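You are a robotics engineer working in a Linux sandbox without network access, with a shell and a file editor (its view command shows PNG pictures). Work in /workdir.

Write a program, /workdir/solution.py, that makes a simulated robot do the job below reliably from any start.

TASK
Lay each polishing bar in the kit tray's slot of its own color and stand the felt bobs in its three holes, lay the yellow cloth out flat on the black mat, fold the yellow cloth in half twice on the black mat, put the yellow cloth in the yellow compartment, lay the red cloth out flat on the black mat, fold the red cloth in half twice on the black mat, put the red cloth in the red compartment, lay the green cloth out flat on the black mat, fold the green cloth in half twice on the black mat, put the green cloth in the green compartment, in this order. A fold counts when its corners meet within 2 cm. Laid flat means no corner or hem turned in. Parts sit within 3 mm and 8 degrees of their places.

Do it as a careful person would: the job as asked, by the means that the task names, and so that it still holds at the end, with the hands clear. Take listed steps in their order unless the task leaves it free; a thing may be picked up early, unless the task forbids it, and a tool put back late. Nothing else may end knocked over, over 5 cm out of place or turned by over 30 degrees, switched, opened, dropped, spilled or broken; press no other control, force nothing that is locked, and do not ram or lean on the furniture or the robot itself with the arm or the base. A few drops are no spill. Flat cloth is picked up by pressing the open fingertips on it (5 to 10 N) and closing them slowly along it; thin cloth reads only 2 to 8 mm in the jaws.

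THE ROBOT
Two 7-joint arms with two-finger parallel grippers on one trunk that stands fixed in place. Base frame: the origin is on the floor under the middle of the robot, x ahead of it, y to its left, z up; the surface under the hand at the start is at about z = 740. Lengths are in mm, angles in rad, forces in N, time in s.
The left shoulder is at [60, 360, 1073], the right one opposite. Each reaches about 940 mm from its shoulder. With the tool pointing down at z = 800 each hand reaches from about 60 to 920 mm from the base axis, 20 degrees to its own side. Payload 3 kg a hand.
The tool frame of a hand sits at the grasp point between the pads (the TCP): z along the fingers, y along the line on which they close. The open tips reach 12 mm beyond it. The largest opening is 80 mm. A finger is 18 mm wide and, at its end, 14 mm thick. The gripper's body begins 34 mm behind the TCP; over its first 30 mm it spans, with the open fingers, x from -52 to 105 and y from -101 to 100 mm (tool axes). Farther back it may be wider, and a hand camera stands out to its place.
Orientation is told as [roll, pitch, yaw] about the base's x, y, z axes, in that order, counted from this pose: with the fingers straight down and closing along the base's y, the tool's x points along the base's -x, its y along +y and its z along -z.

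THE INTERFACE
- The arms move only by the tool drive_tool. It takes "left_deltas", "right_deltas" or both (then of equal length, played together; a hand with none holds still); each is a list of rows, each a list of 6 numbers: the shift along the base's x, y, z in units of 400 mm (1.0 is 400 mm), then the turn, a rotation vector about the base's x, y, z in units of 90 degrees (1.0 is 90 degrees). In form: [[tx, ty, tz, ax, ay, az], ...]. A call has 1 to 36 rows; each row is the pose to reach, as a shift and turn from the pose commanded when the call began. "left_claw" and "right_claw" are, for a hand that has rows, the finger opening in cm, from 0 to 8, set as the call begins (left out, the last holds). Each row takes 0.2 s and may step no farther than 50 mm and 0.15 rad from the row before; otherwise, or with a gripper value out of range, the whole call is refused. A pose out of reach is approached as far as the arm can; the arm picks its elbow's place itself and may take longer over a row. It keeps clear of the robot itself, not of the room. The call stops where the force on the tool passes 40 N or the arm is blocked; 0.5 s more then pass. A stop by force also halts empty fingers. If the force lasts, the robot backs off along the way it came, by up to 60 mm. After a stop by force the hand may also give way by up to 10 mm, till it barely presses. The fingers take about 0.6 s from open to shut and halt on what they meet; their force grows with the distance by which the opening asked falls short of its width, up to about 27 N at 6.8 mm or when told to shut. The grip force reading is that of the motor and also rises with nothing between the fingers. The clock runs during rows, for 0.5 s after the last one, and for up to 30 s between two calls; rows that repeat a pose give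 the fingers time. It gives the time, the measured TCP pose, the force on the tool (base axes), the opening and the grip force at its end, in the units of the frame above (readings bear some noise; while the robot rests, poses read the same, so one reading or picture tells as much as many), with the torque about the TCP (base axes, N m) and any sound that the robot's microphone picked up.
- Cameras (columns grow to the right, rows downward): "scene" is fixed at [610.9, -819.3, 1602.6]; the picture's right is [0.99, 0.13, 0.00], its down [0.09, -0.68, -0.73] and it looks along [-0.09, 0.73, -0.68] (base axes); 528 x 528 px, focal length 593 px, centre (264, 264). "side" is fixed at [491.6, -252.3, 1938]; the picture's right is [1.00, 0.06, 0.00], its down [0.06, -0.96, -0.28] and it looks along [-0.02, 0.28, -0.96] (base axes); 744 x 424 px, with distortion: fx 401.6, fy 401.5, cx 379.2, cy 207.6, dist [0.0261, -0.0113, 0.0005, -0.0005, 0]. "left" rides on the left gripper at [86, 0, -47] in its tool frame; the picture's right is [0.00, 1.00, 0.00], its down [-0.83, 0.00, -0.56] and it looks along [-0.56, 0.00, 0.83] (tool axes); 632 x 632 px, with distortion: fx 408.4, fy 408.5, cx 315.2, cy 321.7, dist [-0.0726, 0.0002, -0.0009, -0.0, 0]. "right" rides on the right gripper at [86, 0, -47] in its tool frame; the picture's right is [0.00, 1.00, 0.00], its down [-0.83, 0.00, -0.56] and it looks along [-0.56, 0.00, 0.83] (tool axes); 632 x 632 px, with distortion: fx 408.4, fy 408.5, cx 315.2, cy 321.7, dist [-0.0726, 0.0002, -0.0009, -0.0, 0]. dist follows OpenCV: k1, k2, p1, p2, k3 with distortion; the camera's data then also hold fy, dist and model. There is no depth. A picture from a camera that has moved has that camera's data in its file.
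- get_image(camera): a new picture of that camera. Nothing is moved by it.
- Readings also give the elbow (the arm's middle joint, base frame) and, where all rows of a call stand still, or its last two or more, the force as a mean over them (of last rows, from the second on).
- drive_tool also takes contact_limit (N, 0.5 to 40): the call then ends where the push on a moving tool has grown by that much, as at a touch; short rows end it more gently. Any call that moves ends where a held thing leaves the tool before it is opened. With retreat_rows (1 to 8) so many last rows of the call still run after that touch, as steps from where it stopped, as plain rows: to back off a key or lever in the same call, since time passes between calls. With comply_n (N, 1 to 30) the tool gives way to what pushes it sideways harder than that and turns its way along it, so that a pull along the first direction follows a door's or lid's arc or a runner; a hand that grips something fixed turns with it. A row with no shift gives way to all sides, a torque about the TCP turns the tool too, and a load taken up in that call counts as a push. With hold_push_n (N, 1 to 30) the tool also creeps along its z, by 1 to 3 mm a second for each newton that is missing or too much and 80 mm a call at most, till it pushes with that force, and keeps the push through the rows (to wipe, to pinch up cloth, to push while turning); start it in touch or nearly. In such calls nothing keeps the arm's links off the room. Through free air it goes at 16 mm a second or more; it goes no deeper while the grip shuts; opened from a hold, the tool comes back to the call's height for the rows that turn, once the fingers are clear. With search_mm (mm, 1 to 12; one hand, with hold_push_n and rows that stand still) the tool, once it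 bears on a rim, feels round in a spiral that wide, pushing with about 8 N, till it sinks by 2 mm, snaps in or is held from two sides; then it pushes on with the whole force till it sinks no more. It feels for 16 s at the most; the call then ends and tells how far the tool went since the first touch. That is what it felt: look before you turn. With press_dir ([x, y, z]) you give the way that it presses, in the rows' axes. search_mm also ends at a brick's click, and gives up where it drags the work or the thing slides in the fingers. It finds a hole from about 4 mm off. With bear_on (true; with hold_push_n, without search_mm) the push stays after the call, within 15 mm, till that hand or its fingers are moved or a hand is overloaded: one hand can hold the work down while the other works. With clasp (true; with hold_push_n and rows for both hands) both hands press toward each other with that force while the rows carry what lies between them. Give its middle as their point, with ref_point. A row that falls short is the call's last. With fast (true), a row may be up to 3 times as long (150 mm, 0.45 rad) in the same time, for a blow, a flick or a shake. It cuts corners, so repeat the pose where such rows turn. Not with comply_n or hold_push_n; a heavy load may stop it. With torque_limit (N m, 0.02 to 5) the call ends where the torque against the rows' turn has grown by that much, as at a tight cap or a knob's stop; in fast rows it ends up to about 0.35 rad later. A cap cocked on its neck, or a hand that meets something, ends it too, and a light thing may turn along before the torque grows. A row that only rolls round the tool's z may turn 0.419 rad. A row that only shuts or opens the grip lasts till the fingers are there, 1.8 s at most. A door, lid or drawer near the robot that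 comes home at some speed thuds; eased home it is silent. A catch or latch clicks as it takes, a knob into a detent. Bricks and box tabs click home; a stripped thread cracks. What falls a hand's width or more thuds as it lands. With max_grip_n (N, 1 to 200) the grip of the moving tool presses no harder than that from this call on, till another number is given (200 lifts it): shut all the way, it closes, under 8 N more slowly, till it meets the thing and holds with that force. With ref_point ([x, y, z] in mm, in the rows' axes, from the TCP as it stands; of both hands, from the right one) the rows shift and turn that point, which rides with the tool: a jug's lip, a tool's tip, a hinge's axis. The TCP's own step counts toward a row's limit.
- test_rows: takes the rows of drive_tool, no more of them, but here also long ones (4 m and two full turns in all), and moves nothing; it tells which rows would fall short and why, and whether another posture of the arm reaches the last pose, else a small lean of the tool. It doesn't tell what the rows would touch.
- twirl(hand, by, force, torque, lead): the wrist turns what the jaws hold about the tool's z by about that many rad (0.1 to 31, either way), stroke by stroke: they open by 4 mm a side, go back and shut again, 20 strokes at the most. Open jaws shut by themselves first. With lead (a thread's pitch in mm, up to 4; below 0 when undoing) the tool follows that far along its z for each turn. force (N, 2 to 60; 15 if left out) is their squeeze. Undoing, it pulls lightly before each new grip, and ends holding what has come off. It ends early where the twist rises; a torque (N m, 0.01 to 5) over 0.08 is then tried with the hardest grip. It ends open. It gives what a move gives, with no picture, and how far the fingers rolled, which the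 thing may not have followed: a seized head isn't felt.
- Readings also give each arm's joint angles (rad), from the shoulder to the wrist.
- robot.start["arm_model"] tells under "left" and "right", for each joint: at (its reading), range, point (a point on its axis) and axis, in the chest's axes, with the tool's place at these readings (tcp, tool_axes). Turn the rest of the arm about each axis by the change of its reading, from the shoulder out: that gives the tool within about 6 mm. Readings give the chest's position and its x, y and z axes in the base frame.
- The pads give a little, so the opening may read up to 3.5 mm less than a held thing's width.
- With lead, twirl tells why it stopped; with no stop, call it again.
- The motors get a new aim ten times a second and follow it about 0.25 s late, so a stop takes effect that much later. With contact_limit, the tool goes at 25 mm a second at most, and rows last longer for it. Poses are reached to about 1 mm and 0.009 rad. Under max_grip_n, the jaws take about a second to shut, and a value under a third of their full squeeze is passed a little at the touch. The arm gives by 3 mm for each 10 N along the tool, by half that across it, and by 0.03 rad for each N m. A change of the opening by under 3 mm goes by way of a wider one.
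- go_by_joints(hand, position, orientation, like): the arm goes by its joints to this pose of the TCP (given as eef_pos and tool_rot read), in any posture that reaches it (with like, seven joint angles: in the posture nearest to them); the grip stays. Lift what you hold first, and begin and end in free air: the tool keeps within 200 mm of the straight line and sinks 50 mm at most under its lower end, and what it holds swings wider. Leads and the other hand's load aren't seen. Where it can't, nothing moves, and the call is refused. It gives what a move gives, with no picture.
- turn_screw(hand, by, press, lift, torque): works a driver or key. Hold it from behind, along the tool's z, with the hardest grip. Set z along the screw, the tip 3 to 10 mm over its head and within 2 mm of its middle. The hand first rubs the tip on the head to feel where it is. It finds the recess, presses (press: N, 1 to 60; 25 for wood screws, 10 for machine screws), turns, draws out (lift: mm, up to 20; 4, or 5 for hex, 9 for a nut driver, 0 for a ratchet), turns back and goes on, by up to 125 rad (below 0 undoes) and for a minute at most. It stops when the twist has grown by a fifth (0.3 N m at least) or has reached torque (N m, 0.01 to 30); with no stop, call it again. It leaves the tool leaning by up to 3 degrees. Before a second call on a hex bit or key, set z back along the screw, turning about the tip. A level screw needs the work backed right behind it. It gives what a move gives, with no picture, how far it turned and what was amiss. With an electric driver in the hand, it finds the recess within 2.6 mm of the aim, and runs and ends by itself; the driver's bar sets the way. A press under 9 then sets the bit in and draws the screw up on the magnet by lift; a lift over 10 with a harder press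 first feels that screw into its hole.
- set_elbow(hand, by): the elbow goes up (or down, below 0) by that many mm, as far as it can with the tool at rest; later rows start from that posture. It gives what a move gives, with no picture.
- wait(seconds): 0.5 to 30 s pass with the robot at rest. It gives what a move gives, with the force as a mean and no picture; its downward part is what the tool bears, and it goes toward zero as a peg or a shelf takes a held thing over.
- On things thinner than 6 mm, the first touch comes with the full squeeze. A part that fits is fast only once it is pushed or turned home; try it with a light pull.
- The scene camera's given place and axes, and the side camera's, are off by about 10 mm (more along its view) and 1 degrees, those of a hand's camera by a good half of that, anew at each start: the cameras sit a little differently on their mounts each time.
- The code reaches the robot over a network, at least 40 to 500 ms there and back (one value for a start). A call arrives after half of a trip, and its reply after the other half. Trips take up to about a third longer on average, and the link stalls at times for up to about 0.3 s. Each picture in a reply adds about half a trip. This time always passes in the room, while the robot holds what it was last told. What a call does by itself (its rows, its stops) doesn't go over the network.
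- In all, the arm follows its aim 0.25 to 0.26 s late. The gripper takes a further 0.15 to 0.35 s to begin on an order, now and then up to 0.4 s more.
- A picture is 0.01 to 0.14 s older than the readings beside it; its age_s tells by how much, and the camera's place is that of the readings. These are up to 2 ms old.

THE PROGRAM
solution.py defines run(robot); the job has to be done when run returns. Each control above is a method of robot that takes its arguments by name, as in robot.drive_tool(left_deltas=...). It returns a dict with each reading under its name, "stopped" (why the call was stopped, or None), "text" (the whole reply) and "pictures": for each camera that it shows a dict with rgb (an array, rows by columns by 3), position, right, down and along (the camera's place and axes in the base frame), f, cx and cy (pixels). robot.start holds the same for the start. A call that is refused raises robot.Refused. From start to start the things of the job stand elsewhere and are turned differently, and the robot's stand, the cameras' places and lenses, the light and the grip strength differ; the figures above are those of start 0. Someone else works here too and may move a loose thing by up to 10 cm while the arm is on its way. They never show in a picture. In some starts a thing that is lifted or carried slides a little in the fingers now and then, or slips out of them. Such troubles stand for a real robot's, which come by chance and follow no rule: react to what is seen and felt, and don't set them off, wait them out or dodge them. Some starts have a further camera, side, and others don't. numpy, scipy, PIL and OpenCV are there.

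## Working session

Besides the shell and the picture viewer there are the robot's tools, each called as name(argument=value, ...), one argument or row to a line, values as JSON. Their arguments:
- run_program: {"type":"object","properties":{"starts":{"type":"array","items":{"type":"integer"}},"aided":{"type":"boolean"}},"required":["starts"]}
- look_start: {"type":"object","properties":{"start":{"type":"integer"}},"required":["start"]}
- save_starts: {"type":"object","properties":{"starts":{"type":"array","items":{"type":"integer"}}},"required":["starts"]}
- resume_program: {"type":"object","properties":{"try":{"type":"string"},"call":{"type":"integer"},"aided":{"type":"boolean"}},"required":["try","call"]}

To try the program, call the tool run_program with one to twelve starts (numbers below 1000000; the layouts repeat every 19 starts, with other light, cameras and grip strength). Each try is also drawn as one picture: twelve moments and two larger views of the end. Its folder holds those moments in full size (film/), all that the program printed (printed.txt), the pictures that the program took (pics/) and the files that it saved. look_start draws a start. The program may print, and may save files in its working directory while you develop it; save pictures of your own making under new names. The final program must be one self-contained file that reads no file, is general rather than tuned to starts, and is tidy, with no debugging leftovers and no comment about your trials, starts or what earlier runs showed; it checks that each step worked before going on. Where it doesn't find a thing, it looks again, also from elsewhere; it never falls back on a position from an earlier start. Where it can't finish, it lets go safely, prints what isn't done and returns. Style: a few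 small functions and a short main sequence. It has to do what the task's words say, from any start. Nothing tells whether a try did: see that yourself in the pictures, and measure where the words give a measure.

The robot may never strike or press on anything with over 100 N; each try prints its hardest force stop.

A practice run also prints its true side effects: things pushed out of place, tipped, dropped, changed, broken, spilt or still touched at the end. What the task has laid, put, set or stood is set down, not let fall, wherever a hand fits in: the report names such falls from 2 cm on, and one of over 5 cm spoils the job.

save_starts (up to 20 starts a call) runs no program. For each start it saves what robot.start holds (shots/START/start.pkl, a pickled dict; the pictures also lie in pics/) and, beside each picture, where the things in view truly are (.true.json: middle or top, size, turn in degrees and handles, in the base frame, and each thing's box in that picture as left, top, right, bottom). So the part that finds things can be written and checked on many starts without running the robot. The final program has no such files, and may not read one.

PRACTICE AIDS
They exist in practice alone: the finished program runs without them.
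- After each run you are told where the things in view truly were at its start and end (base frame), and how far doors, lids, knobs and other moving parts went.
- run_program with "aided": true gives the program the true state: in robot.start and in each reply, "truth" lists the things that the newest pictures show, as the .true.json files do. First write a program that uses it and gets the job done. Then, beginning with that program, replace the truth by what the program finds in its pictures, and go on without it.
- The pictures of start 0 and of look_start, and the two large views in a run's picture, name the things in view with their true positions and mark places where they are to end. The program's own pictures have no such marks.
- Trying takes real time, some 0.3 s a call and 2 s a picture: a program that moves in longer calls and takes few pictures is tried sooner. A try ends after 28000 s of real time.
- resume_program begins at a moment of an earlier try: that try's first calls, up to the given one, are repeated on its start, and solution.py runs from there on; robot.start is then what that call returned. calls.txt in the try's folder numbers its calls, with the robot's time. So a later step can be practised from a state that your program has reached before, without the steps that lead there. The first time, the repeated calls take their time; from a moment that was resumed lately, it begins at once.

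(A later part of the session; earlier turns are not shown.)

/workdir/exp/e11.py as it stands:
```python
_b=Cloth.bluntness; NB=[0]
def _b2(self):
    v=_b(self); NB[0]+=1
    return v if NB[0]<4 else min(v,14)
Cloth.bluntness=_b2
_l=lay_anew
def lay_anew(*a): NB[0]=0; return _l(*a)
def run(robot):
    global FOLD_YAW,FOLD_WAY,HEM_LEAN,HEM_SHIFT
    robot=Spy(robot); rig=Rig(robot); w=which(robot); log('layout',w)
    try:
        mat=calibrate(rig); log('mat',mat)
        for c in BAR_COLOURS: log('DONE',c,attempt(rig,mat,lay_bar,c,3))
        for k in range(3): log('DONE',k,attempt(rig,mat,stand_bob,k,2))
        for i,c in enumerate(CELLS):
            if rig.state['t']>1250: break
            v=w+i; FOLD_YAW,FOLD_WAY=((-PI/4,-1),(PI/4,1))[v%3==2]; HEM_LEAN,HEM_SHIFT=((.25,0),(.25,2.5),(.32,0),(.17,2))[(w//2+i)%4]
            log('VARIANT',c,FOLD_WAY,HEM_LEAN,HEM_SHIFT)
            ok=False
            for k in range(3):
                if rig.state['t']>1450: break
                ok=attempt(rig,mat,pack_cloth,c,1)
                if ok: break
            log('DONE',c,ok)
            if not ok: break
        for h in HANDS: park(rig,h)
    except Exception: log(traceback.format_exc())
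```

```bash
cd /workdir && wc -l src/*.py exp/e11.py dev.py off.py && cat src/a_core.py src/b_mat.py
```

```text
  286 src/a_core.py
   93 src/b_mat.py
  206 src/c_parts.py
  374 src/d_spread.py
   98 src/e_fold.py
   38 src/f_steps.py
   27 exp/e11.py
   51 dev.py
   30 off.py
 1203 total
"""Pack a polishing kit: bars into slots, bobs into holes, three cloths spread, folded and put away."""
from collections import namedtuple
from itertools import combinations, product

import cv2
import numpy as np
from scipy.ndimage import gaussian_filter1d, map_coordinates
from scipy.optimize import least_squares
from scipy.signal import find_peaks
from scipy.spatial.distance import cdist
from scipy.spatial.transform import Rotation
from scipy.stats import siegelslopes

PI = np.pi
HANDS = ("left", "right")
SIDE = {"left": 1, "right": -1}
OTHER = {"left": "right", "right": "left"}
UP = np.array([0.0, 0.0, 1.0])
TIP = 12.0  # the fingertips reach this far beyond the TCP
COLOURS = {  # ranges of hue and saturation
    "white": (-120, 240, 0.0, 0.24), "blue": (200, 235, 0.3, 1.0), "brown": (11, 26, 0.35, 1.0),
    "yellow": (38.5, 66, 0.58, 1.0), "red": (-25, 10.5, 0.35, 1.0), "green": (100, 160, 0.22, 1.0),
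}


class Trouble(Exception):
    """A step did not work."""


# ---------------------------------------------------------------- geometry

def vec(*values):
    return np.array(values, float)


def at(point, z):
    return vec(point[0], point[1], z)


def norm(v):
    return float(np.linalg.norm(v))


def unit(v):
    return v / max(norm(v), 1e-9)


def heading(angle):
    return vec(np.cos(angle), np.sin(angle), 0)


def bearing(v):
    return float(np.arctan2(v[1], v[0]))


def wrap(angle, period=2 * PI, about=0.0):
    return (angle - about + period / 2) % period - period / 2 + about


def spin(rotvec):
    return Rotation.from_rotvec(rotvec).as_matrix()


def tool(yaw=0.0, pitch=0.0, roll=0.0):
    """Tool axes as columns; with no angles the fingers point down and close along y."""
    return Rotation.from_euler("xyz", [roll, pitch, yaw]).as_matrix() @ np.diag([-1.0, 1.0, -1.0])


def outward(hand, turn=0.0, pitch=0.0):
    """Tool axes with the camera on the hand's own side; pitch -pi/2 points it at the other hand."""
    return tool(-SIDE[hand] * PI / 2 + turn, pitch)


# ---------------------------------------------------------------- pictures

class Picture:
    """A hand camera's picture with its corrected pose and neutral colours."""

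    def __init__(self, data, place, mount, gains):
        self.rgb = data["rgb"].astype(np.float32) * gains.astype(np.float32)
        self.lens = np.array([[data["f"], 0, data["cx"]], [0, data.get("fy", data["f"]), data["cy"]], [0, 0, 1.0]])
        self.dist = np.array(data.get("dist", np.zeros(5)), float)
        axes = np.column_stack([data["right"], data["down"], data["along"]])
        self.given = place, Rotation.from_matrix(axes).as_matrix()
        self.remount(mount)

    def remount(self, mount):
        self.eye = self.given[0] + self.given[1] @ mount[:3]
        self.axes = self.given[1] @ spin(mount[3:])

    def project(self, points):
        local = (np.asarray(points, float) - self.eye) @ self.axes
        depth = np.maximum(local[..., 2], 1e-3)
        x, y = np.clip(local[..., 0] / depth, -1.5, 1.5), np.clip(local[..., 1] / depth, -1.5, 1.5)
        k1, k2, p1, p2, k3 = self.dist
        r2 = x * x + y * y
        radial = 1 + r2 * (k1 + r2 * (k2 + r2 * k3))
        u = x * radial + 2 * p1 * x * y + p2 * (r2 + 2 * x * x)
        v = y * radial + 2 * p2 * x * y + p1 * (r2 + 2 * y * y)
        return np.stack([u, v], -1) * np.diag(self.lens)[:2] + self.lens[:2, 2]

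    def rays(self, pixels):
        flat = cv2.undistortPoints(np.asarray(pixels, float).reshape(-1, 1, 2), self.lens, self.dist)[:, 0]
        rays = np.column_stack([flat, np.ones(len(flat))]) @ self.axes.T
        return rays / np.linalg.norm(rays, axis=1, keepdims=True)

    def on_plane(self, pixels, z):
        rays = self.rays(pixels)
        return self.eye + rays * ((z - self.eye[2]) / rays[:, 2])[:, None]

    def sees(self, points, margin=2):
        pixels = self.project(points)
        return np.all((pixels > margin) & (pixels < vec(*self.rgb.shape[1::-1]) - 1 - margin), axis=-1)

    def sample(self, points):
        """Colours at a grid of points; black where the picture does not reach."""
        pixels = self.project(points).astype(np.float32)
        return cv2.remap(self.rgb, pixels[..., 0], pixels[..., 1], cv2.INTER_LINEAR)


class Plan:
    """A picture redrawn as seen from above, for things at the height of middle; rows run along x."""

    def __init__(self, picture, middle, reach, cell=1.0):
        self.corner, self.cell = middle - vec(reach, reach, 0), cell
        steps = np.arange(0, 2 * reach, cell)
        self.points = self.corner + np.stack(np.meshgrid(steps, steps, [0.0], indexing="ij"), -1)[:, :, 0]
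        self.rgb = picture.sample(self.points)
        self.seen = picture.sees(self.points)

    def place(self, pixels):
        """Base coordinates of (column, row) pixels."""
        pixels = np.asarray(pixels, float)
        return self.corner + self.cell * np.stack([pixels[..., 1], pixels[..., 0], 0 * pixels[..., 0]], -1)


def coloured(rgb, colour):
    """Brightness where the picture has this colour, zero elsewhere."""
    hue, saturation, value = cv2.split(cv2.cvtColor(cv2.GaussianBlur(rgb, (0, 0), 0.8), cv2.COLOR_RGB2HSV))
    hue = wrap(hue, 360, 60)
    first, last, palest, deepest = COLOURS[colour]
    return value * ((first <= hue) & (hue <= last) & (palest <= saturation) & (saturation <= deepest) & (value > 14))


def patches(mask, least=20):
    """The connected parts of a mask, largest first."""
    count, labels, stats, _ = cv2.connectedComponentsWithStats(mask.astype(np.uint8))
    order = sorted(range(1, count), key=lambda i: -stats[i, cv2.CC_STAT_AREA])
    return [labels == i for i in order if stats[i, cv2.CC_STAT_AREA] >= least]


def outline(mask):
    contours, _ = cv2.findContours(mask.astype(np.uint8), cv2.RETR_EXTERNAL, cv2.CHAIN_APPROX_NONE)
    return max(contours, key=len)[:, 0].astype(float)


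def grown(mask, size):
    return cv2.dilate(mask.astype(np.uint8), cv2.getStructuringElement(cv2.MORPH_ELLIPSE, (size | 1, size | 1))) > 0


def opened(mask, size):
    return grown(~grown(~mask, size), size)


def box_round(points):
    """Middle, length, width and bearing of the smallest rectangle round points on a level."""
    (x, y), (a, b), degrees = cv2.minAreaRect(points[:, :2].astype(np.float32))
    return vec(x, y, points[0, 2]), max(a, b), min(a, b), wrap(np.radians(degrees + (a < b) * 90), PI)


def faces(plan, colour, length, width, slack):
    """Middle and bearing of each evenly lit face of this colour and size, brightest first."""
    light, found = coloured(plan.rgb, colour), []
    peaks = cv2.GaussianBlur(light, (0, 0), 2.5 / plan.cell)
    for _ in range(25):
        spot = np.unravel_index(peaks.argmax(), peaks.shape)
        if peaks[spot] < 45:
            break
        for share in (0.88, 0.8):
            labels = cv2.connectedComponents(opened(light > share * peaks[spot], 5).astype(np.uint8))[1]
            face = (labels == labels[spot]) & (labels > 0)
            if face.any():
                middle, long, short, yaw = box_round(plan.place(outline(face)))
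                full = face.sum() * plan.cell ** 2 > 0.7 * long * short
                if full and max(abs(long - length), abs(short - width)) < slack:
                    found.append((middle, yaw))
                    break
        face[spot] = True
        peaks[grown(face, int(12 / plan.cell))] = 0
    return found


def meeting(eyes, rays):
    """The point nearest to all the rays, and its greatest distance from one of them."""
    across = [np.eye(3) - np.outer(ray, ray) for ray in rays]
    point = np.linalg.lstsq(sum(across), sum(a @ eye for a, eye in zip(across, eyes)), rcond=None)[0]
    return point, max(norm(a @ (point - eye)) for a, eye in zip(across, eyes))


# ---------------------------------------------------------------- the robot

class Rig:
    """The robot, driven by poses in the base frame, with calibrated hand cameras."""

    def __init__(self, robot):
        self.robot, self.state = robot, robot.start
        self.mount = {hand: np.zeros(6) for hand in HANDS}
        self.gains = {hand: np.ones(3) for hand in HANDS}
        self.camera = {}
        for hand in HANDS:
            data, axes = robot.start["pictures"][hand], self.axes(hand)
            self.camera[hand] = (data["position"] - self.tcp(hand)) @ axes, data["along"] @ axes

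    def tcp(self, hand):
        return vec(*self.state[hand + "_eef_pos"])

    def axes(self, hand):
        return tool(*self.state[hand + "_tool_rot"][::-1])

    def width(self, hand):
        return self.state[hand + "_width"]

    def look(self, hand):
        place = self.tcp(hand) + self.axes(hand) @ self.camera[hand][0]
        return Picture(self.robot.get_image(camera=hand)["pictures"][hand], place, self.mount[hand], self.gains[hand])

    def viewpoint(self, hand, target, distance, axes):
        """The tool pose from which the hand's camera looks at target."""
        place, along = self.camera[hand]
        return target - axes @ (place + distance * along), axes

    def drive(self, rows, jaws=None, **options):
        """One call with rows of (shift in mm, turn in rad); tells why it was stopped, if it was."""
        for hand, steps in rows.items():
            options[hand + "_deltas"] = (np.array(steps, float) / np.repeat([400, PI / 2], 3)).tolist()
            if jaws is not None:
                options[hand + "_claw"] = jaws / 10
        try:
            self.state = self.robot.drive_tool(**options)
        except self.robot.Refused as refusal:
            raise Trouble(f"a move was refused: {refusal}") from refusal
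        return self.state["stopped"]

    def stay(self, hands, rows=1, **options):
        return self.drive({hand: np.zeros((rows, 6)) for hand in hands}, **options)

    def follow(self, ways, step=45.0, ease=False, rest=0, **options):
        """Take each hand through its (point, axes) stations in step with the other; axes may be None."""
        paths = self.interpolate(ways, step, ease, rest)
        bases = {hand: (self.tcp(hand), self.axes(hand)) for hand in ways}
        for first in range(0, max(map(len, paths.values())), 36):
            parts = {hand: path[first:first + 36] for hand, path in paths.items()}
            rows = {hand: [[*(point - bases[hand][0]), *Rotation.from_matrix(axes @ bases[hand][1].T).as_rotvec()]
                           for point, axes in part] for hand, part in parts.items()}
            if self.drive(rows, **options):
                break
            bases = {hand: part[-1] for hand, part in parts.items()}
        return self.state["stopped"]

    def interpolate(self, ways, step, ease, rest):
        count, legs = max(map(len, ways.values())), {}
        for hand, way in ways.items():
            point, axes, legs[hand] = self.tcp(hand), self.axes(hand), []
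            for goal, goal_axes in list(way) + [way[-1]] * (count - len(way)):
                goal_axes = axes if goal_axes is None else goal_axes
                legs[hand].append((point, axes, goal - point, Rotation.from_matrix(goal_axes @ axes.T).as_rotvec()))
                point, axes = goal, goal_axes
        cost = np.max([[max(norm(leg[2]) / step, norm(leg[3]) / 0.14, 1e-6) for leg in legs[hand]] for hand in ways], 0)
        ticks = np.arange(int(np.ceil(cost.sum())) + 4 * ease)
        speed = np.minimum(np.minimum(ticks + 1, len(ticks) - ticks), 5 if ease else 1)
        progress = np.interp(np.cumsum(speed) / speed.sum() * cost.sum(), np.r_[0, np.cumsum(cost)], range(count + 1))
        paths = {hand: [] for hand in ways}
        for part in np.r_[progress, [count] * rest]:
            index = min(int(part), count - 1)
            for hand in ways:
                point, axes, shift, turn = legs[hand][index]
                paths[hand].append((point + (part - index) * shift, spin((part - index) * turn) @ axes))
        return paths

    def move(self, ways, **options):
        """Like follow, for free air: being stopped is trouble."""
        if self.follow(ways, **options):
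            raise Trouble(self.state["stopped"])

    def go(self, hand, point, axes=None, **options):
        self.move({hand: [(point, axes)]}, **options)


# ---------------------------------------------------------------- the mat and the cameras

MAT, MAT_THICK = 300.0, 3.0
EDGE_BLUR = 0.8  # a dark thing looks smaller than it is, and so this much farther away
CALIBRATION_VIEWS = ((0.0, 0.3, 400), (1.3, -0.05, 400), (2.3, 0.25, 370), (3.2, 0.6, 340))  # yaw, pitch, distance


def rest_pose(hand):
    return vec(430, SIDE[hand] * 430, 1060), outward(hand)


def rough_mat(picture, z):
    """Middle and bearing of the dark square of the mat's size, or None."""
    plan = Plan(picture, at(picture.eye + picture.axes[:, 2] * (picture.eye[2] - z), z), 450, 2.0)
    grey = cv2.GaussianBlur(plan.rgb.max(axis=2), (0, 0), 1)
    for level in np.percentile(grey[plan.seen], [20, 30, 40, 15, 50, 10]):
        for part in patches(opened(plan.seen & (grey < 1.25 * level), 11), 0.75 * (MAT / 2) ** 2):
            middle, length, width, yaw = box_round(plan.place(outline(part)))
            if max(abs(length - MAT), abs(width - MAT)) < 20:
                return middle, wrap(yaw, PI / 2)
    return None


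def mat_edge(picture, middle, bearing_out):
    """Two pixels on the side of the mat that faces that way, or None."""
    out, along = heading(bearing_out), heading(bearing_out + PI / 2)
    across, places = np.arange(-40, 40, 0.25), np.linspace(-0.42, 0.42, 41) * MAT
    points = middle + np.outer(places, along)[:, None] + np.outer(across + MAT / 2, out)
    grey = np.mean([picture.sample(points + along * shift).mean(axis=2) for shift in (-2, 0, 2)], axis=0)
    light = gaussian_filter1d(grey, 4, axis=1) > 1.25 * np.median(grey[:, :40], axis=1, keepdims=True)
    slope, columns = gaussian_filter1d(grey, 3, axis=1, order=1) ** 3, np.arange(len(across))
    best = (slope * (np.abs(columns - light.argmax(axis=1)[:, None]) < 10)).argmax(axis=1)
    weight = np.maximum(slope, 1e-9) * (np.abs(columns - best[:, None]) <= 6)
    edge = weight @ across / weight.sum(axis=1)
    rise, offset = siegelslopes(edge, places)
    good = light.any(axis=1) & (np.abs(edge - offset - rise * places) < 0.4)
    if good.sum() < 18:
        return None
    ends = places[good][[0, -1]]
    line = np.polyval(np.polyfit(places[good], edge[good], 1), ends)
    return picture.project(middle + np.outer(ends, along) + np.outer(line + MAT / 2, out))


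def fit_mounts(pictures, middle, yaw):
    """Each camera's offset on its mount and the mat's pose that agree with all pictures."""
    spread, shake = np.repeat([5, 0.01], 3), 0.001
    views = [(index, picture) for index, hand in enumerate(HANDS) for picture in pictures[hand]]
    edges = [[mat_edge(picture, middle, yaw + side * PI / 2) for side in range(4)] for _, picture in views]

    def misfit(x):
        mounts, shakes, errors = x[4:16].reshape(2, 6) * spread, x[16:].reshape(-1, 3) * shake, []
        for (index, picture), own, sides in zip(views, shakes, edges):
            picture.remount(mounts[index] + np.r_[0, 0, 0, own])
            for side, pixels in enumerate(sides):
                out = heading(x[3] / 100 + side * PI / 2)
                foot_shows = (picture.eye - middle) @ out > MAT / 2
                if pixels is not None:
                    errors.extend((picture.on_plane(pixels, x[2] - MAT_THICK * foot_shows) - x[:3]) @ out - MAT / 2)
        return np.r_[errors, 0.15 * x[4:]]

    first = np.r_[middle, yaw * 100, np.zeros(12 + 3 * len(views))]
    fit = least_squares(misfit, least_squares(misfit, first).x, loss="soft_l1", f_scale=0.4)
    errors = np.abs(fit.fun[:4 - len(first)])
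    if len(errors) < 6 * len(views) or np.median(errors) > 0.4:
        raise Trouble("the cameras do not agree on the mat")
    return dict(zip(HANDS, fit.x[4:16].reshape(2, 6) * spread)), fit.x[:3], fit.x[3] / 100


def find_mat(rig):
    for y in (180, 330, 30):
        rig.go("left", *rig.viewpoint("left", vec(480, y, 743), 480, tool(0, 0.45)), jaws=80, rest=1)
        found = rough_mat(rig.look("left"), 743)
        if found:
            return found
    raise Trouble("the mat is not in sight")


def calibrate(rig):
    """Find the mat, and from several views of it where the cameras sit and how they tint."""
    rig.move({hand: [(at(rig.tcp(hand), 1060), None), rest_pose(hand)] for hand in HANDS}, jaws=80)
    middle, yaw = find_mat(rig)
    pictures = {hand: [] for hand in HANDS}
    for hand in HANDS:
        for turn, pitch, distance in CALIBRATION_VIEWS:
            rig.go(hand, *rig.viewpoint(hand, middle, distance, tool(-SIDE[hand] * turn, pitch)), rest=2)
            pictures[hand].append(rig.look(hand))
        rig.go(hand, *rest_pose(hand))
        tint = np.median([np.median(Plan(p, middle, 100, 4.0).rgb, axis=(0, 1)) for p in pictures[hand]], axis=0)
        rig.gains[hand] = tint.mean() / tint
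    rig.mount, middle, _ = fit_mounts(pictures, middle, yaw)
    return middle + EDGE_BLUR * UP
```

```bash
cd /workdir && cat src/d_spread.py
```

```text
# ---------------------------------------------------------------- seeing cloth

CLOTH, LAYER = 243.0, 1.4


class Cloth:
    """A cloth's outline as seen from above."""

    def __init__(self, plan, mask):
        self.plan, self.mask = plan, mask
        self.share = mask.sum() * (plan.cell / CLOTH) ** 2
        self.edge = gaussian_filter1d(plan.place(outline(mask)), 1.0, axis=0, mode="wrap")
        self.middle = plan.place(np.argwhere(mask).mean(axis=0)[::-1])

    def foothold(self, hand, yaws, merit):
        """The place of highest merit where both open fingers stand on the cloth, and the tool's yaw."""
        depth = cv2.distanceTransform(self.mask.astype(np.uint8), cv2.DIST_L2, 5)
        cells = np.argwhere(self.mask)[::5]
        points, options = self.plan.place(cells[:, ::-1]), []
        worth = merit(points) - 3 * np.maximum(overreach(hand, points) + 30, 0)
        for yaw in yaws:
            reach = heading(yaw + PI / 2)[:2] * (PINCH / 2 + 7)
            footing = np.min([map_coordinates(depth, (cells + k * reach).T, order=0) for k in (-1, 0, 1)], axis=0)
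            score = worth + 10 * np.minimum(footing - 8, 0)
            options.append((score.max(), points[score.argmax()], yaw))
        return max(options, key=lambda option: option[0])[1:]

    def yaw(self, about):
        return wrap(box_round(self.edge)[3], PI / 2, about)

    def corners(self, ahead):
        """The two corners on the side that faces ahead: the one to the left of that way, and the other."""
        return [self.edge[np.argmax(self.edge @ (ahead + side * np.cross(UP, ahead)))] for side in (1, -1)]

    def quadrangle(self, about):
        """Where the straight lines along the four sides cross, and how far the outline strays from them."""
        lines = []
        for side in range(4):
            out = heading(self.yaw(about) + side * PI / 2)
            a, b = self.corners(out)
            lines.append(self.rim((a + b) / 2, out, 0.38 * norm(a - b)))
        corners = np.array([at(np.linalg.solve([m[:2], n[:2]], [m @ p, n @ q]), p[2])
                            for (p, m), (q, n) in zip(lines, lines[1:] + lines[:1])])
        stray = np.abs(np.max([(self.edge - p) @ n for p, n in lines], axis=0)).max()
        return corners, max(stray, cdist(corners, self.edge).min(axis=1).max())

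    def bluntness(self):
        """The greatest width of a corner just behind its tip."""
        widths = []
        for side in range(4):
            out = heading(self.yaw(0) + PI / 4 + side * PI / 2)
            reach = self.edge @ out
            widths.append(np.ptp(self.edge[reach > reach.max() - 4] @ np.cross(UP, out)))
        log('   blunt', np.array(widths))
        return max(widths)

    def fits(self, about, lengths, widths, slack):
        """Whether it is a neat rectangle whose sides along and across that bearing are within these limits."""
        try:
            corners, stray = self.quadrangle(about)
        except Trouble:
            return False
        sides = np.linalg.norm(corners - np.roll(corners, -1, axis=0), axis=1)
        log('   QUAD', sides, 'diag', norm(corners[0] - corners[2]), norm(corners[1] - corners[3]), 'stray', float(stray))
        return stray < slack and all(low < side < high for side, (low, high) in zip(sides, (lengths, widths) * 2))

    def lies_on(self, mat):
        return np.abs(self.edge - mat)[:, :2].max() < MAT / 2 + 3

    def rim(self, point, out, reach=30):
        """Where the outline that faces out passes point, and the way it faces there."""
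        along = np.cross(UP, out)
        a, b = (self.edge - point) @ along, (self.edge - point) @ out
        near = (np.abs(a) < reach) & (np.abs(b) < 45)
        if near.sum() < reach:
            raise Trouble("the cloth's edge is not where it should be")
        slope, offset = siegelslopes(b[near], a[near])
        return point + offset * out, unit(out - slope * along)


def see_cloth(picture, colour, near):
    """The largest piece of this colour round near that is no mere marking, or None."""
    plan = Plan(picture, near, 320)
    mask = opened(~opened(~(coloured(plan.rgb, colour) > 0), 7), 3)
    parts = [part for part in patches(mask, 5000) if opened(part, 25).sum() > 4500]
    return Cloth(plan, parts[0]) if parts else None


def view_mat(rig, mat, colour, hand="right"):
    """The cloth on the mat as this hand sees it."""
    if hand == "right":
        park(rig, "left")
    travel(rig, hand, *rig.viewpoint(hand, mat, 400, outward(hand, 0, 0.3)), jaws=80, rest=1)
    cloth = see_cloth(rig.look(hand), colour, mat + 2 * UP)
    if not cloth:
        raise Trouble("the cloth is not on the mat")
    log('CLOTH %.3f' % cloth.share, *box_round(cloth.edge))
    return cloth


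# ---------------------------------------------------------------- handling cloth

PINCH = 48.0  # the jaws' opening before a pinch
TUCK = -0.06  # this lean keeps the right hand's camera above the filled tray
INSET = 14.0  # a hem is pinched this far from its ends
SKEW = 0.1  # a cloth laid at this angle leaves room for both arms at its near and far hems


def pair(middle, yaw, span, lean=0.0):
    """Poses of the hands side by side, closing along yaw and leaning apart."""
    return {hand: (middle + SIDE[hand] * span / 2 * heading(yaw + PI / 2), outward(hand, yaw, -lean)) for hand in HANDS}


def stand(axes, opening):
    """How high the TCP is when the lowest edge of a finger touches a level."""
    return np.abs(axes[2]) @ vec(9, opening / 2 + 14, TIP)


def press(rig, hands, force):
    for _ in range(3):
        if not rig.stay(hands, 3, hold_push_n=force):
            return


def touch(rig, holds, surface, opening, force, slants=None):
    """Set each hand's fingers down at its (point, axes) and press; slants tilt their way down."""
    def above(height):
        return {hand: [(at(point, surface + stand(axes, opening)) + height * (UP + (slants or {}).get(hand, 0)), axes)]
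                for hand, (point, axes) in holds.items()}

    for hand, [(point, axes)] in sorted(above(11).items(), reverse=True):
        if norm(rig.tcp(hand) - point) > 65:
            travel(rig, hand, point + 60 * UP, axes, point[2] + 60, jaws=opening)
        elif abs(rig.width(hand) - opening) > 20:
            rig.stay([hand], jaws=opening)
    rig.move(above(11), jaws=opening, rest=1)
    if any(norm(rig.tcp(hand) - point) > 8 for hand, [(point, _)] in above(11).items()):
        raise Trouble("the hands do not get to the cloth")
    rig.follow(above(4), step=5, rest=1)
    rig.follow(above(0.5), step=1.5)
    press(rig, holds, force)


def slide(rig, goals, force):
    """Push the pressing fingers to each hand's (point, axes), taking the cloth along."""
    for _ in range(5):
        ways = {hand: [(at(point, rig.tcp(hand)[2]), axes)] for hand, (point, axes) in goals.items()}
        if not rig.follow(ways, step=5, hold_push_n=force):
            return
        press(rig, goals, force)


def pinch(rig, holds, surface, force=7):
    """Press open fingers on the cloth at each hand's (point, axes), close them along it and raise them a little."""
    for opening in (PINCH, PINCH + 6, PINCH + 12):
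        touch(rig, holds, surface, opening, force)
        for _ in range(3):
            if not rig.stay(holds, jaws=0, hold_push_n=force):
                break
            press(rig, holds, force)
        widths = {hand: rig.width(hand) for hand in holds}
        lift(rig, holds, 10)
        log('PINCH', opening, [(h[0], widths[h], rig.width(h)) for h in holds])
        holds = {hand: pose for hand, pose in holds.items() if widths[hand] < 1.1 or rig.width(hand) < 0.7}
        if not holds:
            return
    raise Trouble("the fingers missed the cloth")


def let_go(rig, hands, sweep=np.zeros(3)):
    """Open the fingers, brush the pinched ridge over, and lift the hands."""
    rig.stay(hands, jaws=40)
    rig.move({hand: [(rig.tcp(hand) + sweep, None), (rig.tcp(hand) + 1.3 * sweep + 20 * UP, None),
                     (rig.tcp(hand) + 1.3 * sweep + 90 * UP, None)] for hand in hands}, step=20)


def held_span(rig):
    return norm((rig.tcp("left") - rig.tcp("right"))[:2])


def hang(rig, middle, yaw, span, lean=0.0):
    """Lift what both hands hold and carry it, turning as one, until it hangs from middle."""
    left, right = rig.tcp("left"), rig.tcp("right")
    first = np.r_[at((left + right) / 2, max(left[2], right[2], middle[2] - 60)), bearing(left - right) - PI / 2, held_span(rig)]
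    stations = [pair(row[:3], *row[3:], lean)
                for row in np.linspace(first, np.r_[middle, yaw, span], 2 + int(abs(yaw - first[3]) / 0.3))[1:]]
    rig.move({hand: [(at(rig.tcp(hand), first[2]), None)] + [poses[hand] for poses in stations] for hand in HANDS},
             step=35, ease=True, rest=2)
    if min(map(rig.width, HANDS)) < 0.6:
        raise Trouble("the cloth slipped out of the fingers")


def pull_taut(rig, most):
    """Draw the left hand away until the cloth between the hands is just tight; gives their distance."""
    line = unit(at(rig.tcp("left") - rig.tcp("right"), 0))
    was = held_span(rig)
    st = rig.follow({"left": [(rig.tcp("left") + most * line, None)]}, step=2, contact_limit=3)
    log('TAUT', was, held_span(rig), bool(st))
    return held_span(rig) - 3


def lay(rig, tail, yaw, forward, span, depth, lean=0.0, slack=0.0, ending=((-18, 48), (14, 18))):
    """Let the cloth hang that deep between the hands and lay it from tail on, forward (1) or backward (-1) along yaw.

    The ending's stations give the hands' way from where the cloth would end, and their height.
    """
    ahead = forward * heading(yaw)
    hang(rig, tail - 15 * ahead + (depth + 75) * UP, yaw, span, lean)
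    if slack:
        span = pull_taut(rig, slack)
    stations = [pair(tail + (depth + TIP) * UP, yaw, span, lean)]
    stations += [pair(tail + (depth + along) * ahead + up * UP, yaw, span, lean) for along, up in ending]
    rig.move({hand: [poses[hand] for poses in stations] for hand in HANDS}, step=20, ease=True)
    return ahead, span


# ---------------------------------------------------------------- spreading a cloth

HANG_HEIGHT = 530.0  # above the mat


def watching(hand, apex, turn):
    """The pose from which a hand's camera looks level at a cloth that hangs from apex."""
    axes = outward(hand, -SIDE[hand] * turn, 0.6 - PI / 2)
    return apex - 300 * (unit(at(axes[:, 2], 0)) + UP), axes


def tip_rays(picture, colour, apex):
    """Rays to the three lowest tips in the outline of the cloth that hangs from apex."""
    parts = patches(opened(coloured(picture.rgb, colour) > 0, 3), 400)
    if not parts:
        raise Trouble("no cloth hangs from the hand")
    axis = picture.project(apex - np.outer(np.arange(40, 260, 20), UP))
    rays = picture.rays(min(map(outline, parts), key=lambda edge: cdist(axis, edge).min(axis=1).mean()))
    facing = unit(at(apex - picture.eye, 0))
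    drop = -rays[:, 2] * ((apex - picture.eye) @ facing) / (rays @ facing)
    rays, drop = np.roll(rays, -drop.argmin(), axis=0), gaussian_filter1d(np.roll(drop, -drop.argmin()), 2)
    return rays[sorted(find_peaks(drop, prominence=2)[0], key=lambda i: -drop[i])[:3]]


def lowest_tip(rig, holder, colour):
    """The lowest tip of the hanging cloth on which three pictures from the free hand agree."""
    free, apex, pictures = OTHER[holder], rig.tcp(holder), []
    for turn in (0.45, -0.3, 0.07):
        rig.go(free, *watching(free, apex, turn), jaws=80, rest=1)
        pictures.append(rig.look(free))
    eyes = [picture.eye for picture in pictures]
    tips = [meeting(eyes, rays) for rays in product(*(tip_rays(picture, colour, apex) for picture in pictures))]
    tips = [(point, miss) for point, miss in tips if norm((point - apex)[:2]) < 150 and norm(point - apex) < 370]
    if not tips:
        raise Trouble("the hanging cloth shows no tip")
    return min(tips, key=lambda tip: tip[0][2] + 6 * tip[1])[0]


def catch(rig, holder, colour):
    """Take the lowest tip of the hanging cloth with the free hand; gives the length between the hands."""
    free, apex = OTHER[holder], rig.tcp(holder)
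    aside, level = vec(0, SIDE[free], 0), outward(free, 0, -PI / 2)
    for _ in range(3):
        goal = lowest_tip(rig, holder, colour) + 12 * UP
        log('TIP', goal - apex)
        rig.go(free, goal + 110 * aside, level, jaws=70, rest=1)
        rig.go(free, goal, step=35)
        rig.stay([free], jaws=0)
        if rig.width(free) > 0.6:
            return norm(goal - apex)
        rig.go(free, goal + 110 * aside, jaws=70)
    raise Trouble("the fingers missed the hanging cloth")


def hand_over(rig, holder, apex, length):
    """Bring the caught tip up to apex and let the holder go."""
    free, mirror, slack = OTHER[holder], vec(1, SIDE[holder], 1), np.clip(0.7 * length, 150, 200)
    rig.move({free: [(apex + mirror * vec(0, -90, -220), outward(free, 0, -0.8)),
                     (apex + mirror * vec(0, -20, -110), outward(free))],
              holder: [(apex + mirror * vec(0, slack - 120, -80), None),
                       (apex + mirror * vec(0, slack - 20, -150), outward(holder, 0, -0.7))]}, ease=True)
    rig.stay([holder], jaws=70)
    rig.move({free: [(apex, outward(free))], holder: [watching(holder, apex, 0.45)]}, ease=True)


def pick_cloth(rig, mat, tray, colour):
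    """Find the cloth wherever it lies and pinch it near its rim, or in its middle if it is on the tray; gives the hand."""
    cloth = survey(rig, "left", mat + vec(90, 200, 10), lambda picture, near: see_cloth(picture, colour, near), "the cloth")
    on_tray = tray.covers(cloth.middle)
    hand, sense = ("right", -1) if on_tray else ("left", 1)
    point, yaw = cloth.foothold(hand, np.linspace(-1.2, 0.9, 8) * SIDE[hand],
                                lambda points: sense * np.linalg.norm(points - cloth.middle, axis=1))
    park(rig, OTHER[hand])
    pinch(rig, {hand: (point, tool(yaw))}, mat[2] + on_tray * TRAY_HEIGHT)
    return hand


def take_diagonal(rig, mat, colour, holder):
    """Pass the cloth from hand to hand until they hold opposite corners; gives the distance between these."""
    apex, free = mat + vec(-10, -30, HANG_HEIGHT), OTHER[holder]
    rig.move({holder: [(at(rig.tcp(holder), mat[2] + 340), None), (apex, outward(holder))],
              free: [watching(free, apex, 0.45)]}, ease=True)
    length = catch(rig, holder, colour)
    for _ in range(4):
        hand_over(rig, holder, apex, length)
        holder = OTHER[holder]
        length = catch(rig, holder, colour)
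        log('LEN', length)
        if length > 258:
            break
    return length + 15


def open_up(rig, mat, colour, span):
    """Lay the cloth, held by opposite corners, as a triangle; take its tip instead of one and lay it as a square."""
    middle = vec(max(mat[0] + 100, 578), mat[1] + span / 2 - 125, mat[2])
    rig.move({hand: [pose] for hand, pose in pair(middle + 330 * UP, 0, span).items()}, ease=True)
    let_go(rig, ["left"], 20 * lay(rig, middle - vec(12, 0, 0), 0, -1, span, 178)[0])
    cloth, held = view_mat(rig, mat, colour, "left"), at(rig.tcp("right"), mat[2] + 2)
    tip = max(cloth.edge, key=lambda p: p[0] - 0.5 * abs(norm(p - held) - 235))
    hem = unit(held - tip)
    inward = np.cross(UP, hem) * np.sign(np.cross(UP, hem) @ (cloth.middle - tip))
    pinch(rig, {"left": (tip + 36 * inward + 20 * hem, outward("left", wrap(bearing(inward), PI)))}, mat[2])
    lay(rig, mat + vec(143, -10, 0), 0, -1, 208, 200, slack=30, ending=((0, 48), (18, 24)))
    let_go(rig, HANDS)


def hem_holds(ends, inside):
    """Poses of the hands at a hem's left and right ends, shifted that far ahead."""
    yaw = bearing(ends[0] - ends[1]) - PI / 2
    return pair(sum(ends) / 2 + inside * heading(yaw), yaw, norm(ends[0] - ends[1]) - 2 * INSET, TUCK)


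def spot(mat, ahead=0.0):
    """A point on the line along which a cloth is laid out."""
    return mat + vec(0, -6, 0) + ahead * heading(SKEW)


def lay_anew(rig, mat, cloth):
    """Lift the cloth by its far hem and lay it down forward; this hem ends folded under."""
    tab, drag = 8, 50
    pinch(rig, hem_holds(cloth.corners(heading(cloth.yaw(0))), -tab - PINCH / 2), mat[2])
    depth = CLOTH - tab - PINCH
    ahead, _ = lay(rig, spot(mat, 130 - depth - drag), SKEW, 1, held_span(rig) - 4, depth, TUCK, slack=24,
                   ending=((drag - 32, 48), (drag, 18)))
    let_go(rig, HANDS, 22 * ahead)


def draw(rig, mat, cloth, forward):
    """Stroke the corners of the far (1) or near (-1) hem down with shut fingers and draw that hem out."""
    corners, inside, force = cloth.quadrangle(0)[0], 18, 5
    holds = hem_holds(corners[[0, 3] if forward > 0 else [1, 2]], -forward * inside)
    slants = {hand: vec(forward, 0.7 * SIDE[hand], 0) * (forward > 0) for hand in HANDS}
    touch(rig, holds, mat[2], 4, force, slants)
    reach = CLOTH / 2 + 3 if forward > 0 else min(140, mat[0] - 296)
    slide(rig, pair(spot(mat, forward * (reach - inside)), SKEW, held_span(rig) + 3, TUCK), force)
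    lift(rig, HANDS, 40)


def lay_flat(rig, mat, tray, colour):
    """Spread the cloth on the mat; gives it as it lies."""
    open_up(rig, mat, colour, take_diagonal(rig, mat, colour, pick_cloth(rig, mat, tray, colour)))
    cloth = view_mat(rig, mat, colour)
    for _ in range(2):
        if cloth.share < 0.55:
            break
        lay_anew(rig, mat, cloth)
        cloth = view_mat(rig, mat, colour)
        for forward in (-1, 1, -1, 1):
            if cloth.share < (0.78 if forward < 0 else 0.96):
                break
            draw(rig, mat, cloth, forward)
            cloth = view_mat(rig, mat, colour)
            if cloth.fits(0, (234, 255), (234, 255), 9) and cloth.bluntness() < 15 and forward > 0 and cloth.lies_on(mat):
                return cloth
    raise Trouble("the cloth does not lie flat")
```

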